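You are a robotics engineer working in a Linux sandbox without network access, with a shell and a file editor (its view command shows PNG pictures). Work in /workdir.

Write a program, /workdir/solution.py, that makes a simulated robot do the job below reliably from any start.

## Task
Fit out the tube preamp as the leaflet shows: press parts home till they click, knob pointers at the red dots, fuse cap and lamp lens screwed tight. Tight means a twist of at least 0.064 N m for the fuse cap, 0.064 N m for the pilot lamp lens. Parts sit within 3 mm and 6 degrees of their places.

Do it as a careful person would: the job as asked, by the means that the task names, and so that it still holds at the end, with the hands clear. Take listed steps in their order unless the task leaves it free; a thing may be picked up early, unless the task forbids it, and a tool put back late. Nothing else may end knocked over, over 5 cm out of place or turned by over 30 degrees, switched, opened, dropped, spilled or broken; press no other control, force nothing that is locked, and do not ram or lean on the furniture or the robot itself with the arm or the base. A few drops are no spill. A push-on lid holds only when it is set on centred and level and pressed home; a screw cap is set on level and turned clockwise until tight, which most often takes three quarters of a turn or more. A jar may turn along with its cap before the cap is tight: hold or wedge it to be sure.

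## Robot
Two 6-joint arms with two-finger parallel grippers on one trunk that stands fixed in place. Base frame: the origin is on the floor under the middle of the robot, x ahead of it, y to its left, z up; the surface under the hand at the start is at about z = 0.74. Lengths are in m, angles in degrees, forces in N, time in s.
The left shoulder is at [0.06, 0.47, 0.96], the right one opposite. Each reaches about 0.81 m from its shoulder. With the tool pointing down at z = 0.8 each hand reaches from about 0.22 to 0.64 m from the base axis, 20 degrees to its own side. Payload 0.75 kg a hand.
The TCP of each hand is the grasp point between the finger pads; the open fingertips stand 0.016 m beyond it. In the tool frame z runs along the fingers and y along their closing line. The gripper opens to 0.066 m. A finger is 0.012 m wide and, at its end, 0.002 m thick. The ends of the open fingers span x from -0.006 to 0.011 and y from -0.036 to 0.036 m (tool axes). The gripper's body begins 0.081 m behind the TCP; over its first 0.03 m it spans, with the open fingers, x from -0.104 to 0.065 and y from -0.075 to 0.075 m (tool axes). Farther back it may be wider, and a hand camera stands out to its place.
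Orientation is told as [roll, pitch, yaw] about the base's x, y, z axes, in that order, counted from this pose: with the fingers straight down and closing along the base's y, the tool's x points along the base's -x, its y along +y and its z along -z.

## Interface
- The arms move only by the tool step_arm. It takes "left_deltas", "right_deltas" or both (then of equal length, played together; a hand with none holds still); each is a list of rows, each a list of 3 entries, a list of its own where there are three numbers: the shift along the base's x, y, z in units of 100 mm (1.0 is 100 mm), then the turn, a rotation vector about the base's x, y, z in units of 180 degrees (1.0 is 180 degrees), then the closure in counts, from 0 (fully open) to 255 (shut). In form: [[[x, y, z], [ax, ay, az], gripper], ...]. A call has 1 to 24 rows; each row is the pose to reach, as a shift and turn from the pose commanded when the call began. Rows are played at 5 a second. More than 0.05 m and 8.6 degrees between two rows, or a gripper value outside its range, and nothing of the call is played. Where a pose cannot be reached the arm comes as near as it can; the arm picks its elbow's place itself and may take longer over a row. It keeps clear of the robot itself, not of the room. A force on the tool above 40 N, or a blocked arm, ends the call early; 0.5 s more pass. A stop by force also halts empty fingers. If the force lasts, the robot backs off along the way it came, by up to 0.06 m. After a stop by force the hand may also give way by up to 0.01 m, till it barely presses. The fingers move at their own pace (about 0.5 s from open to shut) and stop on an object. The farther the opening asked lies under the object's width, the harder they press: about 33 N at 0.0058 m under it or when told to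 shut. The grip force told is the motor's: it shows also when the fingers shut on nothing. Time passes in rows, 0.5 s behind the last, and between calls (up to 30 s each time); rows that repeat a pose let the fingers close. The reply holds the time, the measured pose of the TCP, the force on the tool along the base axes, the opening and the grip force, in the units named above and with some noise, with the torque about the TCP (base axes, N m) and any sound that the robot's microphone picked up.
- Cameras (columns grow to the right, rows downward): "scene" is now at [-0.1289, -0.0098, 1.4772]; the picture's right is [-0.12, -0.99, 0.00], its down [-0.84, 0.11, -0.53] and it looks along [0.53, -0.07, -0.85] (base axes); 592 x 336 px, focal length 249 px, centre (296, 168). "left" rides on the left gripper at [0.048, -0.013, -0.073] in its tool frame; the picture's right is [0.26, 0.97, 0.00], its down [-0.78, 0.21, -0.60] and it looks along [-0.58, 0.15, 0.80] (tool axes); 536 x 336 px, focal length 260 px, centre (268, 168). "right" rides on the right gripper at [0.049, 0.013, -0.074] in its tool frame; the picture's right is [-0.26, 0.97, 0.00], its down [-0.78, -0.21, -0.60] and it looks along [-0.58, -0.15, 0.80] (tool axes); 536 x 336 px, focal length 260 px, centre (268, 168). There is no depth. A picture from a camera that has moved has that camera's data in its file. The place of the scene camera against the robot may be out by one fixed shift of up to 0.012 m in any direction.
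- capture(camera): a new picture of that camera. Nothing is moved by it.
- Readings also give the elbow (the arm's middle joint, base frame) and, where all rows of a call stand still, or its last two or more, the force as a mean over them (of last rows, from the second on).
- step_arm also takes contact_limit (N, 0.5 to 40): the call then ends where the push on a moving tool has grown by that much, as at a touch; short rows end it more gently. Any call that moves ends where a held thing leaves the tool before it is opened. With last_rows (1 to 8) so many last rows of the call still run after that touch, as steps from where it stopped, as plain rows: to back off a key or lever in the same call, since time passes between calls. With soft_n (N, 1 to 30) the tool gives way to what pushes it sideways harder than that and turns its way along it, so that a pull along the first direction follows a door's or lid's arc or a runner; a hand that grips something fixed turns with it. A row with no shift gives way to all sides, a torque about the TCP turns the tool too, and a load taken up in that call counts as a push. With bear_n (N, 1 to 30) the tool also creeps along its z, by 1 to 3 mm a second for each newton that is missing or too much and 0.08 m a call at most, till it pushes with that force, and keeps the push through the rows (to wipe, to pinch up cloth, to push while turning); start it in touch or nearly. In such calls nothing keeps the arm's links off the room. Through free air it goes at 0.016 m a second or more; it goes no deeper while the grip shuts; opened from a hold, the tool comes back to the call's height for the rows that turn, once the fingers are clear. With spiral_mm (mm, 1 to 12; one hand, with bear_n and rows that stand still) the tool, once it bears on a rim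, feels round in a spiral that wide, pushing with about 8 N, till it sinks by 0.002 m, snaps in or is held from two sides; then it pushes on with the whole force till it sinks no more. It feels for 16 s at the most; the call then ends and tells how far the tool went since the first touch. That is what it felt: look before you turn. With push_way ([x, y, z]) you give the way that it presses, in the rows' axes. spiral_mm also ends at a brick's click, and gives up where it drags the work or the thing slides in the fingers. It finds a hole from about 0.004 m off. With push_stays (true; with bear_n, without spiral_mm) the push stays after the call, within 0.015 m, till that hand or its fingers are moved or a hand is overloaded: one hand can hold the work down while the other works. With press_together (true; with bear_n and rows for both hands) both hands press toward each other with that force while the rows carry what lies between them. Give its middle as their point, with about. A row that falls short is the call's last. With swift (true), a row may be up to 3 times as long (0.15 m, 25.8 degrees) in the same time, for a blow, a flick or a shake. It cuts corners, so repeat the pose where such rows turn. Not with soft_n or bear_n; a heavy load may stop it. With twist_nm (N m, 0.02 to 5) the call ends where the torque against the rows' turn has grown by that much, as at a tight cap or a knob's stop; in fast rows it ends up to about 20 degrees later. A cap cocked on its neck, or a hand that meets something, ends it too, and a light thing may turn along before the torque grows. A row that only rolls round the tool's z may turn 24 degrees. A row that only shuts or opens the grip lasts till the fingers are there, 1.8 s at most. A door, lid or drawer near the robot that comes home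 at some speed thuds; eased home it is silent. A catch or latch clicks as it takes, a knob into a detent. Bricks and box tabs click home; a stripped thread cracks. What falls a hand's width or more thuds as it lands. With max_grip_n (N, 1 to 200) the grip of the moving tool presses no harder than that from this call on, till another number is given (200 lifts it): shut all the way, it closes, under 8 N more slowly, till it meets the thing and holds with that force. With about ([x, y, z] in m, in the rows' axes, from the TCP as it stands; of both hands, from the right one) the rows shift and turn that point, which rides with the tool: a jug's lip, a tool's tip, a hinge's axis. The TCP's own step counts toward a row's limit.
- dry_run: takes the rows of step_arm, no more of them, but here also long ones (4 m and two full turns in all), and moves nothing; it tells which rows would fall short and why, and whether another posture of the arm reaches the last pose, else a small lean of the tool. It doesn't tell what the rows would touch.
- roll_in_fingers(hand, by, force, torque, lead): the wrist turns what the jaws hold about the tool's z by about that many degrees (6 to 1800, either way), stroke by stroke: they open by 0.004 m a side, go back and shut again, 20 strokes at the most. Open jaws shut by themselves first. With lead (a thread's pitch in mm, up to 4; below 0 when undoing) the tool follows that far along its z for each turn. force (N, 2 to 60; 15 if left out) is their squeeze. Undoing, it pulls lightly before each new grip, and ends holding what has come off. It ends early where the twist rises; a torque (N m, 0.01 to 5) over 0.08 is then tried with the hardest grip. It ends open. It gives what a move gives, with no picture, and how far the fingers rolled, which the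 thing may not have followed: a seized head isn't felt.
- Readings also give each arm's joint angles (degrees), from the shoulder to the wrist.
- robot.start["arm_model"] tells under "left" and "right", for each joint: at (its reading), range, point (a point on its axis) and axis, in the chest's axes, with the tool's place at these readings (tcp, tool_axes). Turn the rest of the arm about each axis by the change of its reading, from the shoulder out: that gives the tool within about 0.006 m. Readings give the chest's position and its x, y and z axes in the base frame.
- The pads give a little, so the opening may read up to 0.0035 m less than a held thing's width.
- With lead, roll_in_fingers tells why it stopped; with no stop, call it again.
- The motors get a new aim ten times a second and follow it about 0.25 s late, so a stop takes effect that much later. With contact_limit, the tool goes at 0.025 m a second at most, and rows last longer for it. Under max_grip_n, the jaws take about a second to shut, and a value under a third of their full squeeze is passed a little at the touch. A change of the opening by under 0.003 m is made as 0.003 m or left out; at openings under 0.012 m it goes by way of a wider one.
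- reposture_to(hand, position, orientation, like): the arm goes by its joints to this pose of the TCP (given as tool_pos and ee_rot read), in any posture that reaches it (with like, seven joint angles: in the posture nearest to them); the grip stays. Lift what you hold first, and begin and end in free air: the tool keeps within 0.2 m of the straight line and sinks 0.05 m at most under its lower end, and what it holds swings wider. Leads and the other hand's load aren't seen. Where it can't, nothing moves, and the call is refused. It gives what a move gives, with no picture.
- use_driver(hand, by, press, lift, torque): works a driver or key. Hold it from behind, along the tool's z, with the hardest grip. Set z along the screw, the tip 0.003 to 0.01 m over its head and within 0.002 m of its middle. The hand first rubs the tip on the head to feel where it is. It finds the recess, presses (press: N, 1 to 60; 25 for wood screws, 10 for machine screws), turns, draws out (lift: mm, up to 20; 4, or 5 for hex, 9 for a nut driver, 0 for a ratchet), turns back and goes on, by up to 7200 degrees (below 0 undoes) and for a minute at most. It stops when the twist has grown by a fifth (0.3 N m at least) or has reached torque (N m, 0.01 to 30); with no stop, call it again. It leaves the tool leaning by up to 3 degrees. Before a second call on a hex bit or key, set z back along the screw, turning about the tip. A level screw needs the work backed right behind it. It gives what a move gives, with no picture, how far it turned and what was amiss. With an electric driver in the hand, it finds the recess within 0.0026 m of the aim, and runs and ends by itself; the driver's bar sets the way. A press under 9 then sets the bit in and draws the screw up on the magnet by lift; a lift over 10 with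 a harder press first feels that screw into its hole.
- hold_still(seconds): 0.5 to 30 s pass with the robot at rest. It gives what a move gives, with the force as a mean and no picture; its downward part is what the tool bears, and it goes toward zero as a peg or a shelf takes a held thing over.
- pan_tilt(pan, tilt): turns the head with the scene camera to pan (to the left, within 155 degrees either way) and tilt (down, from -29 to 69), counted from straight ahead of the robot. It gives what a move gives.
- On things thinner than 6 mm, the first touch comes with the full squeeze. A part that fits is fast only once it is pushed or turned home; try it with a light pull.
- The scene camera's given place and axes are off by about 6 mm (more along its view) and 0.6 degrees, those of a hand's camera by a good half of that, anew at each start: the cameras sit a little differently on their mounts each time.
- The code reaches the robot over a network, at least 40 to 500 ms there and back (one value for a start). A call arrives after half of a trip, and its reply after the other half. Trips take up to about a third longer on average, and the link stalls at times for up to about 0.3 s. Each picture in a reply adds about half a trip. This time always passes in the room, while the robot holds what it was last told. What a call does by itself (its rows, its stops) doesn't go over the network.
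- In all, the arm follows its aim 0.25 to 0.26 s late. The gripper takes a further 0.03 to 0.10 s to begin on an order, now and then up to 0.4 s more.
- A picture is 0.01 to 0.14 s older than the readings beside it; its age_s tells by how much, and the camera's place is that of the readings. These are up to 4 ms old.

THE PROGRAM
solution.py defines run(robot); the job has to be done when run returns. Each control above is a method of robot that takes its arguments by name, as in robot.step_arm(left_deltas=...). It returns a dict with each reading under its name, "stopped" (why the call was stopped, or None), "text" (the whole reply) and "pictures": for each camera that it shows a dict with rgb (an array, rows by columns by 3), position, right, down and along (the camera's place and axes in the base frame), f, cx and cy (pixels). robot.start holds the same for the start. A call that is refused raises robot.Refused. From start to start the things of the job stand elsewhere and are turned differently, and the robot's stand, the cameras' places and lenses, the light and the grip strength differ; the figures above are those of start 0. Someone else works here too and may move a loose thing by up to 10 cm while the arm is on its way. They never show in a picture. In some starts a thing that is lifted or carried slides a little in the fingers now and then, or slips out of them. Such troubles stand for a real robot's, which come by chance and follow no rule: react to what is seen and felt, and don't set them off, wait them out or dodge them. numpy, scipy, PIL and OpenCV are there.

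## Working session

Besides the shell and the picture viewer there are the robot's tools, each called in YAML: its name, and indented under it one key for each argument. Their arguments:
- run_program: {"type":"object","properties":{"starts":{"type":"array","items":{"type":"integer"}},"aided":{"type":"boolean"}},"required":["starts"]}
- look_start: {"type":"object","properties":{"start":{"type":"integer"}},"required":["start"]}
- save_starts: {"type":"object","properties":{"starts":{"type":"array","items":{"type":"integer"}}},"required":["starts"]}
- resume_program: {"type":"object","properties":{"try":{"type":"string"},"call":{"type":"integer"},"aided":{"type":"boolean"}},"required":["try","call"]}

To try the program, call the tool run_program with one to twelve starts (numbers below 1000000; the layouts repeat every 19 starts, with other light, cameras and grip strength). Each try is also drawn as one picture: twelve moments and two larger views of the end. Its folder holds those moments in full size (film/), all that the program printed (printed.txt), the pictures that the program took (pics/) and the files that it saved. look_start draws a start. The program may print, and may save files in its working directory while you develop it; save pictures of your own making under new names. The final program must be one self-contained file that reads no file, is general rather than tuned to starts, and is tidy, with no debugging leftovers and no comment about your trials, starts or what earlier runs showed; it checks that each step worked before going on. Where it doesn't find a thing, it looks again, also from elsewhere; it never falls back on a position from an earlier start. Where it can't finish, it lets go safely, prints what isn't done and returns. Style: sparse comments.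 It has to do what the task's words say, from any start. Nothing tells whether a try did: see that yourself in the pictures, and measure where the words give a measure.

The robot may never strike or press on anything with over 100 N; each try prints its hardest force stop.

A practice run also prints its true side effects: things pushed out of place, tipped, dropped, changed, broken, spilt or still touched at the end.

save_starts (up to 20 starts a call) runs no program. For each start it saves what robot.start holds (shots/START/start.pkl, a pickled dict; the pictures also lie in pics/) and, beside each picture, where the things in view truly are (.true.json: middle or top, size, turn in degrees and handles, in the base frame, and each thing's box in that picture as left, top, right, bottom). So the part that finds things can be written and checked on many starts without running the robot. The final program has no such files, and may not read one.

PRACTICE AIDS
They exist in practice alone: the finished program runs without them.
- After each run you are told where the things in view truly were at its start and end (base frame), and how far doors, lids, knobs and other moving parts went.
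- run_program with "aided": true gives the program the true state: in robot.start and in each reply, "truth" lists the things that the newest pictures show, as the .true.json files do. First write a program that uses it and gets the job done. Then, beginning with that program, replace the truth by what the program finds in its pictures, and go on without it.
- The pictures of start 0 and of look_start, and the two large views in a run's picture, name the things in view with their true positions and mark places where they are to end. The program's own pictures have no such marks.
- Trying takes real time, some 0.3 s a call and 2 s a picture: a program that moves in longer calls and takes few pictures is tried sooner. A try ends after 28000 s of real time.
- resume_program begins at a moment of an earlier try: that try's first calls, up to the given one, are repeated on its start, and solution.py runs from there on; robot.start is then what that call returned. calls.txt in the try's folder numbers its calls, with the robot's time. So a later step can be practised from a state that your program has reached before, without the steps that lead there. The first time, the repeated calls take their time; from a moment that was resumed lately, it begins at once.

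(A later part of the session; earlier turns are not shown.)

```bash
cd /workdir; ls; ls runs | tail -30; cmp solution.py src_022/final.txt && echo same; wc -l solution.py
```

```text
D.pkl
Q.pkl
S5.pkl
SH.pkl
T.pkl
X.pkl
X2.pkl
air.py
air2.py
c1.py
c2.py
cache20.py
cal.pkl
cp.py
design.py
dev0.py
devrec.py
e1.py
ed.py
exp1.py
exp2.py
exp3.py
exp4.py
exp5.py
exp6.py
f1.py
f2.py
f3.py
f4.py
fake.py
fg.py
fg2.py
fg3.py
final.sh
ikfit.py
im1.py
im2.py
kin.py
lg.py
lg.sh
lg2.py
lib0.py
loc.pkl
m1.py
m2.py
m3.py
m4.py
m5.py
mk.sh
mkseq.py
mont.py
pics
plan.sh
plan_.py
plot.py
runs
sect.py
sf.py
sf2.py
sh1.py
sh2.py
shots
solution.py
src
src_014
src_015
src_019
src_020
src_021
src_022
st.py
start0
t.py
t10.py
t11.py
t12.py
t13.py
t14.py
t15.py
t16.py
t17.py
t18.py
t2.py
t20.py
t21.py
t22.py
t23.py
t24.py
t25.py
t26.py
t27.py
t28.py
t29.py
t3.py
t30.py
t31.py
t32.py
t33.py
t34.py
t35.py
t36.py
t4.py
t5.py
t6.py
t7.py
t8.py
t9.py
tf.py
tints.pkl
trk.pkl
v
vis0.py
020_start27
020_start28
020_start29
020_start30
020_start31
020_start4
021_start22
021_start27
021_start32
021_start33
021_start34
021_start35
021_start36
021_start37
021_start38
021_start39
021_start40
021_start42
022_start41
022_start43
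022_start44
022_start45
022_start47
022_start48
022_start49
022_start50
022_start53
022_start56
022_start57
022_start58
same
1629 solution.py
```

```bash
cd /workdir; ls runs/022_start47; cat runs/022_start47/printed.txt; ls runs/022_start47/film; ls runs/022_start47/pics | wc -l; wc -l runs/022_start47/calls.txt
```

```text
calls.txt
film
film.png
pics
printed.txt
solution.py
INPUT 2: a input transformer has left the fingers
GAIN 1: a gain knob was not between the fingers
GAIN 2: a gain knob was not between the fingers
GAIN 2: a gain knob is no longer where it was
All parts are fitted.
00_0s.png
01_61s.png
02_104s.png
03_167s.png
04_269s.png
05_423s.png
06_581s.png
07_804s.png
08_991s.png
09_1222s.png
10_1426s.png
11_1669s.png
536
911 runs/022_start47/calls.txt
```

View /workdir/runs/022_start47/film.png

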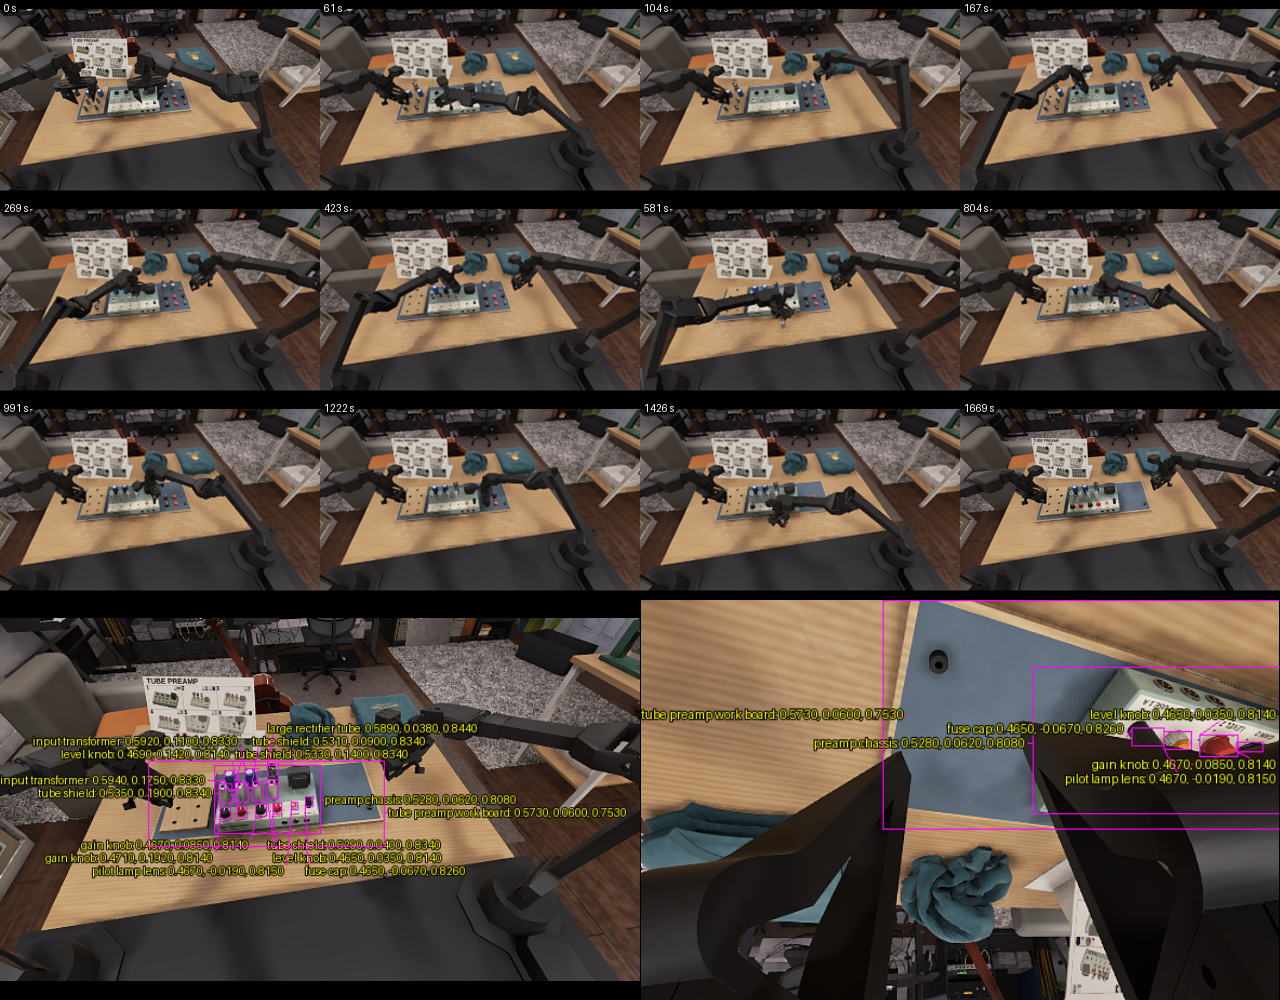

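```bash
cd /workdir; ls src; wc -l src/*; cat final.sh; sed -n 1,420p solution.py
```

```text
a_base.py
b_see.py
c_fit.py
d_arm.py
e_cell.py
f_plan.py
g_job.py
z_run.py
  145 src/a_base.py
  187 src/b_see.py
  283 src/c_fit.py
  325 src/d_arm.py
   62 src/e_cell.py
  128 src/f_plan.py
  517 src/g_job.py
   19 src/z_run.py
 1666 total
#!/bin/bash
cd /workdir; cat src/[a-z]_*.py | grep -v '#dev$' > solution.py; python3 -c "import ast;ast.parse(open('solution.py').read())"; wc -l solution.py
grep -nE "\b(say|tag|step|describe|truth_of)\(|REC\b|truth|#dev" solution.py
"""Fits out the tube preamp with two arms, guided by the hand cameras."""
from collections import namedtuple
from functools import cache
from itertools import combinations, count, permutations, product

import cv2
import numpy as np
from scipy.spatial.transform import Rotation

MM = 0.001
DEG = np.pi / 180
UP = np.array([0.0, 0.0, 1.0])
TOOL_DOWN = np.diag([-1.0, 1.0, -1.0])
# Heights that a part can stand at, from the top of the chassis: table, mat, the rack's holes, the rack, that top.
TABLE, MAT, HOLES, RACK, PLATE = MM * np.array([-62, -50, -43, -36, 0])


class Trouble(Exception):
    """The job cannot go on."""


class Mishap(Trouble):
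    """A step went wrong and can be tried again."""


# ---------------------------------------------------------------- geometry

def pose(R=None, p=(0, 0, 0)):
    T = np.eye(4)
    if R is not None:
        T[:3, :3] = R
    T[:3, 3] = p
    return T


def inv(T):
    return pose(T[:3, :3].T, -T[:3, :3].T @ T[:3, 3])


def rot(v):
    return cv2.Rodrigues(np.asarray(v, float))[0]


def rotvec(R):
    return Rotation.from_matrix(R[:3, :3]).as_rotvec()


def screw(v):
    return pose(rot(v[3:6]), v[:3])


def screws(V):
    T = np.tile(np.eye(4), (len(V), 1, 1))
    T[:, :3, :3], T[:, :3, 3] = Rotation.from_rotvec(V[:, 3:]).as_matrix(), V[:, :3]
    return T


def unscrew(T):
    return np.r_[T[:3, 3], rotvec(T)]


def apply(T, X):
    return np.asarray(X) @ T[:3, :3].T + T[:3, 3]


def norm(v):
    return np.linalg.norm(v, axis=-1)


def unit(v):
    return v / np.maximum(norm(v), 1e-12)[..., None]


def raised(T, dz):
    return pose(T[:3, :3], T[:3, 3] + UP * dz)


def leaning(heading, tilt, roll=0.0):
    """Tool axes with the fingers leaning from straight down toward a heading (degrees)."""
    return Rotation.from_euler('ZYZ', [heading, -tilt, roll], degrees=True).as_matrix() @ TOOL_DOWN


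def blend(A, B, t):
    return pose(rot(t * rotvec(B @ inv(A))) @ A[:3, :3], A[:3, 3] + t * (B[:3, 3] - A[:3, 3]))


def turn_between(a, b):
    axis = np.cross(a, b)
    return rot(unit(axis) * np.arctan2(norm(axis), a @ b))


def adjust(misfit, doubt, x=None, soft=1.0, rounds=8):
    """Robust least squares for x, which is expected within doubt of zero. Gives x and its information."""
    doubt = np.asarray(doubt, float)
    u = np.zeros(len(doubt)) if x is None else x / doubt
    for _ in range(rounds):
        error = misfit(u * doubt)
        J = np.array([misfit((u + step) * doubt) - error for step in 1e-4 * np.eye(len(u))]).T / 1e-4
        weighted = J.T / (1 + (error / soft) ** 2)
        information = weighted @ J + np.eye(len(u))
        step = np.linalg.solve(information, -weighted @ error - u)
        u = u + step
        if step @ information @ step < 0.01:
            break
    return u * doubt, information / np.outer(doubt, doubt)


class Chain:
    """Kinematics of one arm."""
    JOINTS = [0, 1, 3, 4, 5, 6]

    def __init__(self, start, side):
        model = start['arm_model'][side]
        chest = pose(np.array(start['chest axes']).T, start['chest position'])
        self.zero = np.radians(model['at'])[self.JOINTS]
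        self.limits = np.radians(model['range'])[self.JOINTS] + [DEG, -DEG]
        self.limits[2, 0] = 20 * DEG
        self.points = apply(chest, np.array(model['point'])[self.JOINTS])
        self.axes = unit(np.array(model['axis'])[self.JOINTS] @ chest[:3, :3].T)
        axes = Rotation.from_matrix(np.array(model['tool_axes']).T).as_matrix()
        self.tool = chest @ pose(axes, model['tcp'])

    def forward(self, q, jacobian=False):
        T, points, axes = np.eye(4), [], []
        for point, axis, angle in zip(self.points, self.axes, q - self.zero):
            points.append(T[:3, :3] @ point + T[:3, 3])
            axes.append(T[:3, :3] @ axis)
            R = rot(axis * angle)
            T = T @ pose(R, point - R @ point)
        T = T @ self.tool
        if not jacobian:
            return T
        return T, np.vstack([np.cross(axes, T[:3, 3] - np.array(points)).T, np.array(axes).T])

    def inverse(self, goal, q, limited=True):
        for _ in range(40):
            T, J = self.forward(q, True)
            error = np.r_[goal[:3, 3] - T[:3, 3], rotvec(goal @ inv(T))]
            if np.abs(error).max() < 2e-6:
                return q
            step = np.linalg.solve(J.T @ J + 1e-6 * np.eye(6), J.T @ error)
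            q = q + step * min(1.0, 0.35 / np.abs(step).max())
            if limited:
                q = np.clip(q, *self.limits.T)
        return None


# ---------------------------------------------------------------- pictures

class Shot:
    """A picture with the pose of its camera in the frame of the chassis."""

    def __init__(self, picture, camera):
        self.rgb = np.asarray(picture['rgb'], np.float32)
        self.focal = picture['f']
        self.centre = np.array([picture['cx'], picture['cy']]) - 0.5
        self.size = np.array(self.rgb.shape[1::-1])
        self.camera = camera
        self.free = np.ones(self.rgb.shape[:2], np.float32)
        self.blurs = {}

    def project(self, X, camera=None):
        camera = self.camera if camera is None else camera
        Y = (X - camera[:3, 3]) @ camera[:3, :3]
        return Y[..., :2] / np.maximum(Y[..., 2:], MM) * self.focal + self.centre

    def ground(self, uv, z=0.0):
        rays = np.c_[(uv - self.centre) / self.focal, np.ones(len(uv))] @ self.camera[:3, :3].T
        return self.camera[:3, 3] + rays * (z - self.camera[2, 3]) / np.minimum(rays[:, 2:], -1e-3)

    def blurred(self, sigma):
        if sigma not in self.blurs:
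            self.blurs[sigma] = cv2.GaussianBlur(self.rgb, (0, 0), sigma)
        return self.blurs[sigma]

    def grain(self, sigma):
        """Direction of the edges at each pixel, with and without their sense, nearly free of their contrast."""
        if ('grain', sigma) not in self.blurs:
            light = np.log(self.blurred(0.7) + 20)
            slope = cv2.Sobel(light, -1, 1, 0, scale=1 / 8) + 1j * cv2.Sobel(light, -1, 0, 1, scale=1 / 8)
            slope = np.take_along_axis(slope, abs(slope).argmax(2)[..., None], 2)
            way = slope / (abs(slope) + 1e-6)
            grain = np.dstack([way, way ** 2]) * abs(slope) / (abs(slope) + 0.04) * self.free[..., None]
            grain = np.float32(np.dstack([grain.real, grain.imag]))
            self.blurs['grain', sigma] = cv2.GaussianBlur(grain, (0, 0), sigma)
        return self.blurs['grain', sigma]

    def sample(self, uv, image=None, how=cv2.INTER_CUBIC):
        image = self.rgb if image is None else image
        flat = uv.reshape(-1, 2).astype(np.float32)
        grid = np.resize(flat, (len(flat) // 256 + 1, 256, 2))
        values = cv2.remap(image, grid, None, how, borderMode=cv2.BORDER_REPLICATE)
        return values.reshape(-1, *image.shape[2:])[:len(flat)].reshape(uv.shape[:-1] + image.shape[2:])

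    def shows(self, uv, margin=1.0):
        inside = ((uv > margin) & (uv < self.size - 1 - margin)).all(-1)
        return inside & (self.sample(uv, self.free, cv2.INTER_NEAREST) > 0)


def camera_pose(picture):
    axes = np.c_[picture['right'], picture['down'], picture['along']]
    return pose(Rotation.from_matrix(axes).as_matrix(), picture['position'])


# The chassis frame has its origin in the middle of the top plate, x away from the robot.
# Printed marks as x, y and half sizes: four red dots, the dial ticks, then the words.
SHAFTS = (128, 78, 20, -30)
MARKS = MM * np.array(
    [(-40.5, y, 2.8, 2.8) for y in SHAFTS]
    + [(-62 + 20 * np.cos(a * DEG), y + 20 * np.sin(a * DEG), 1.1, 1.1)
       for y in SHAFTS for a in (45, 90, 135, -45, -90, -135)]
    + [(35.29, 116.87, 2.7, 14), (35.29, 51.98, 2.7, 14), (35.35, -21.41, 2.5, 17.1),
       (-19.86, 128.59, 2.9, 4.9), (-19.84, 78.42, 2.9, 4.9), (-19.67, 28.13, 2.9, 4.9),
       (-19.82, -21.88, 2.9, 4.9), (-85.42, 129.05, 2.9, 13.2), (-85.62, 79.77, 2.9, 16.4),
       (-85.35, 20.88, 2.9, 13.1), (-85.6, -28.8, 2.9, 16.4), (-85.09, -83.21, 2.9, 14.7),
       (-85.52, -129.98, 2.9, 16.9)])
MARK_POINTS = np.c_[MARKS[:, :2], np.zeros(len(MARKS))]
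DOTS = 28


def mark_centre(shot, camera, mark):
    """Where the ink of a printed mark is centred in the picture, if it stands free."""
    middle = np.r_[mark[:2], 0]
    if np.abs(shot.project(middle, camera) / shot.size - 0.5).max() > 0.5:
        return None
    pixel = norm(middle - camera[:3, 3]) / shot.focal
    pad, step = max(2.2 * MM, 3 * pixel), min(0.6 * pixel, 0.4 * MM)
    x, y = np.meshgrid(*[np.linspace(-h - pad, h + pad, int(2 * (h + pad) / step) + 1) for h in mark[2:]])
    X = np.stack([x, y, 0 * x], -1) + middle
    uv = shot.project(X, camera)
    if np.abs(uv / (shot.size - 1) - 0.5).max() > 0.5:
        return None
    green = shot.sample(uv, shot.blurred(0.5))[..., 1]
    border = np.ones(green.shape, bool)
    border[1:-1, 1:-1] = False
    plane = np.stack([0 * x + 1, x, y], -1)
    paint = plane @ np.linalg.lstsq(plane[border], green[border], rcond=None)[0]
    if paint.min() < 70:
        return None
    ink = 1 - green / paint
    if ink.max() < 0.11 or np.abs(ink[border]).max() > 0.3 * ink.max() + 0.02:
        return None
    weight = np.maximum(ink - 0.15 * ink.max() - 0.015, 0)
    centre = (X * weight[..., None]).sum((0, 1)) / weight.sum()
    spread = np.sqrt(((X - centre) ** 2 * weight[..., None]).sum((0, 1)) / weight.sum())
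    return shot.project(centre, camera) if spread[1] > 0.45 * mark[3] - 0.5 * MM else None


def fit_camera(shot, camera, X, uv, doubt, soft=2.0):
    """Camera pose that brings X onto uv, and its information matrix."""
    v, information = adjust(lambda v: (shot.project(X, shot.camera @ screw(v)) - uv).ravel() / 0.25,
                            np.repeat(doubt, 3), unscrew(inv(shot.camera) @ camera), soft)
    return shot.camera @ screw(v), information


def match_marks(shot, camera, doubt):
    """Which marks agree with the refined camera pose, that pose, and its information."""
    for soft in (8, 2):
        centres = [mark_centre(shot, camera, mark) for mark in MARKS]
        seen = np.array([k for k, centre in enumerate(centres) if centre is not None])
        if not len(seen):
            return seen, camera, None
        uv = np.array([centres[k] for k in seen])
        camera, information = fit_camera(shot, camera, MARK_POINTS[seen], uv, doubt, soft)
    return seen[norm(shot.project(MARK_POINTS[seen], camera) - uv) < 0.7], camera, information


def correct_camera(shot):
    """The camera pose as the marks show it, where it is known within a few millimetres; or None."""
    best, found = 2, None
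    for way in (0, 1, -1, 1j, -1j, 1 + 1j, 1 - 1j, -1 + 1j, -1 - 1j):
        guess = pose(None, 2.2 * MM * np.array([way.real, way.imag, 0])) @ shot.camera
        seen, camera, _ = match_marks(shot, guess, (1.0 * MM, 0.3 * DEG))
        worth = len(seen) + 2 * (seen >= DOTS).sum()
        if worth > best:
            best, found = worth, camera
        if best > 5:
            break
    return found


def find_marks(shot):
    """As match_marks, for a camera whose pose is known only roughly."""
    doubt = (0.02, 0.15)
    paint = cv2.morphologyEx(shot.blurred(0.5), cv2.MORPH_CLOSE, np.ones((21, 21), np.uint8))
    ink = 1 - shot.blurred(0.5) / np.maximum(paint, 1)
    blobs, labels, stats, uv = cv2.connectedComponentsWithStats(np.uint8((ink[..., 1] > 0.17) & (paint[..., 1] > 100)))
    r, g = (np.bincount(labels.ravel(), ink[..., k].ravel(), blobs) for k in range(2))
    small = stats[:, 2:4].max(1) < 24
    uv, red = uv[small], ((r < 0.65 * g) & (stats[:, 4] > 6))[small]
    spots = shot.ground(uv)[:, :2] @ [1, 1j]
    dots = MARKS[:DOTS, :2] @ [1, 1j]
    unlike = (np.arange(DOTS) < 4)[:, None] != red
    guesses = []
    for i, j in permutations(np.nonzero(red & (abs(spots) < 0.3))[0], 2):
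        for a, c in combinations(range(4), 2):
            k = (spots[i] - spots[j]) / (dots[a] - dots[c])
            if 0.7 < abs(k) < 1.4 and abs(np.angle(k)) < 0.4:
                gaps = abs((spots[i] + k * (dots - dots[a]))[:, None] - spots) + unlike
                votes = np.maximum(0, 1 - (gaps.min(1) / (7 * MM)) ** 2).sum()
                guesses.append((votes, gaps.argmin(1), gaps.min(1) < 6 * MM))
    found = [match_marks(shot, shot.camera, doubt)]
    for _, nearest, good in sorted(guesses, key=lambda guess: -guess[0])[:5]:
        camera = shot.camera
        for soft, tolerance in ((200, 8), (12, 5), (6, 3), (3, 1.5)):
            if good.sum() >= 5:
                camera, _ = fit_camera(shot, camera, MARK_POINTS[:DOTS][good], uv[nearest[good]], doubt, soft)
                gaps = norm(shot.project(MARK_POINTS[:DOTS], camera)[:, None] - uv) + 99 * unlike
                nearest, good = gaps.argmin(1), gaps.min(1) < tolerance
        found.append(match_marks(shot, camera, doubt))
    return max(found, key=lambda match: len(match[0]))


def find_chassis(picture, height):
    """Rough pose of the chassis in the base frame, from its mint top and cream panel."""
    shot, cell = Shot(picture, camera_pose(picture)), 4 * MM
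    xs, ys = np.arange(0.15, 0.95, cell), np.arange(-0.55, 0.55, cell)
    x, y = np.meshgrid(xs, ys, indexing='ij')
    r, g, b = np.moveaxis(shot.sample(shot.project(np.stack([x, y, 0 * x + height], -1))), -1, 0)
    plan = np.dstack([np.minimum(g, 1.25 * b) / 200, np.clip(4 * (g - r) / (g + 40), -0.6, 0.6)])
    x, y = np.meshgrid(np.arange(-35, 36) * cell, np.arange(-50, 51) * cell, indexing='ij')
    best = (0.0, None)
    for yaw in np.radians(np.arange(-30, 31, 2)):
        u, v = (x * np.cos(yaw) + y * np.sin(yaw)) / MM, (y * np.cos(yaw) - x * np.sin(yaw)) / MM
        model = np.zeros(u.shape + (2,), np.float32) + np.float32([0.45, 0.0])
        model[(abs(u) < 95) & (abs(v) < 160)] = 0.8, 0.45
        model[(abs(u + 61) < 30) & (abs(v) < 156)] = 1.1, -0.05
        model[(abs(u - 62) < 38) & (abs(v + 110) < 40)] = 0.25, 0.0
        _, score, _, (j, i) = cv2.minMaxLoc(cv2.matchTemplate(np.float32(plan), model, cv2.TM_CCOEFF_NORMED))
        if score > best[0]:
            best = (score, pose(rot(UP * yaw), (xs[i + 35], ys[j + 50], height)))
    return best


# ---------------------------------------------------------------- outlines of round things

class Shape:
    """The visible lines of a solid of revolution, in mm above its foot.

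    Walls are (z0, r0, z1, r1); rims are (z, r, halves) with 'n' for the near half, 'f' for the far one.
    """
    SAMPLES = 4

    def __init__(self, walls, rims):
        self.walls, self.rims = walls, rims

    def lines(self, eye):
        """Points and tangents, in short runs, for each place of the camera in the solid's frame."""
        reach, bearing, height = norm(eye[:, :2])[:, None], np.arctan2(eye[:, 1:2], eye[:, :1]), eye[:, 2:]
        points, tangents = [], []

        def add(angle, r, z, *way):
            c, s = np.cos(angle), np.sin(angle)
            along, out, up = way
            points.append(np.stack(np.broadcast_arrays(r * c, r * s, z), -1))
            tangents.append(np.stack(np.broadcast_arrays(out * c - along * s, out * s + along * c, up + 0 * z), -1))

        def spread(runs):
            return (np.arange(runs * self.SAMPLES) + 0.5) / (runs * self.SAMPLES)

        for z0, r0, z1, r1 in np.reshape(self.walls, (-1, 4)) * MM:
            slope, t = (r1 - r0) / (z1 - z0), spread(max(1, round(np.hypot(z1 - z0, r1 - r0) / (7 * MM))))
            half = np.arccos(np.clip((r0 + slope * (height - z0)) / reach, -1, 1))
            for side in (-1, 1):
                add(bearing + side * half, r0 + t * (r1 - r0), z0 + t * (z1 - z0), 0, slope, 1)
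        for z, r, halves in self.rims:
            half, t = np.arccos(np.clip(r * MM / reach, 0, 0.5)), 2 * spread(4) - 1
            for letter, angles in (('n', 0.9 * half * t), ('f', np.pi + (np.pi - half) * t)):
                if letter in halves:
                    add(bearing + angles, r * MM, z * MM, 1, 0, 0)
        shape = (len(eye), -1, self.SAMPLES, 3)
        return np.concatenate(points, 1).reshape(shape), np.concatenate(tangents, 1).reshape(shape)

    @cache
    def skin(self, step=0.4 * MM):
        """Points and normals all over a hull that lies a millimetre outside the solid."""
        corners = np.r_[np.reshape(self.walls, (-1, 2)), [rim[:2] for rim in self.rims]] + [0, 1]
        corners = np.r_[corners, [(corners[:, 0].min(), 0), (corners[:, 0].max() + 1, 0)]]
        hull, points, normals = cv2.convexHull(np.float32(corners))[:, 0] * MM, [], []
        for a, b in zip(hull, np.roll(hull, -1, 0)):
            up, out = unit(b - a)[::-1] * [1, -1]
            for z, r in np.linspace(a, b, int(norm(b - a) / step) + 1, endpoint=False):
                angles = np.linspace(0, 2 * np.pi, int(2 * np.pi * r / step), endpoint=False)
                ring = np.c_[np.cos(angles), np.sin(angles), np.ones(len(angles))]
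                points.append(ring * [r, r, z])
                normals.append(ring * [out, out, up])
        return np.concatenate(points), np.concatenate(normals)

    def drawn(self, shot, poses):
        """Own points, pixels and unit normals of the lines for each of the poses."""
        R, p = poses[:, :3, :3], poses[:, :3, 3]
        own, tangents = self.lines(np.einsum('hji,hj->hi', R, shot.camera[:3, 3] - p))
        turned = R.transpose(0, 2, 1)[:, None]
        X = own @ turned + p[:, None, None]
        uv = shot.project(X)
        way = unit(shot.project(X + 0.1 * MM * tangents @ turned) - uv)
        return own, uv, way[..., ::-1] * [1, -1]


def outline_scores(shot, shape, poses, blur):
    """How well the picture's edges run along the lines (summed over runs), and how many runs are in view."""
    image, scores, counts = shot.blurred(blur), [], []
    for first in range(0, len(poses), 500):
        _, uv, normal = shape.drawn(shot, poses[first:first + 500])

        def change(way):
            ahead, behind = (shot.sample(uv + s * blur * way, image, cv2.INTER_LINEAR) for s in (1, -1))
            return norm((ahead - behind).mean(2))

        across, along = change(normal), change(normal[..., ::-1] * [1, -1])
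        seen = shot.shows(uv).all(2)
        scores.append((seen * (across - along) / (across + along + 12)).sum(1))
        counts.append(seen.sum(1))
    return np.concatenate(scores), np.concatenate(counts)


def nearest_edges(shot, uv, normal, reach):
    """For each run, the offset along its normal to the clearest edge nearby, and that edge's contrast."""
    steps = np.arange(-reach - 1, reach + 1.01, 0.25)
    profile = shot.sample(uv[:, :, None] + steps[:, None] * normal[:, :, None], shot.blurred(0.5)).mean(1)
```

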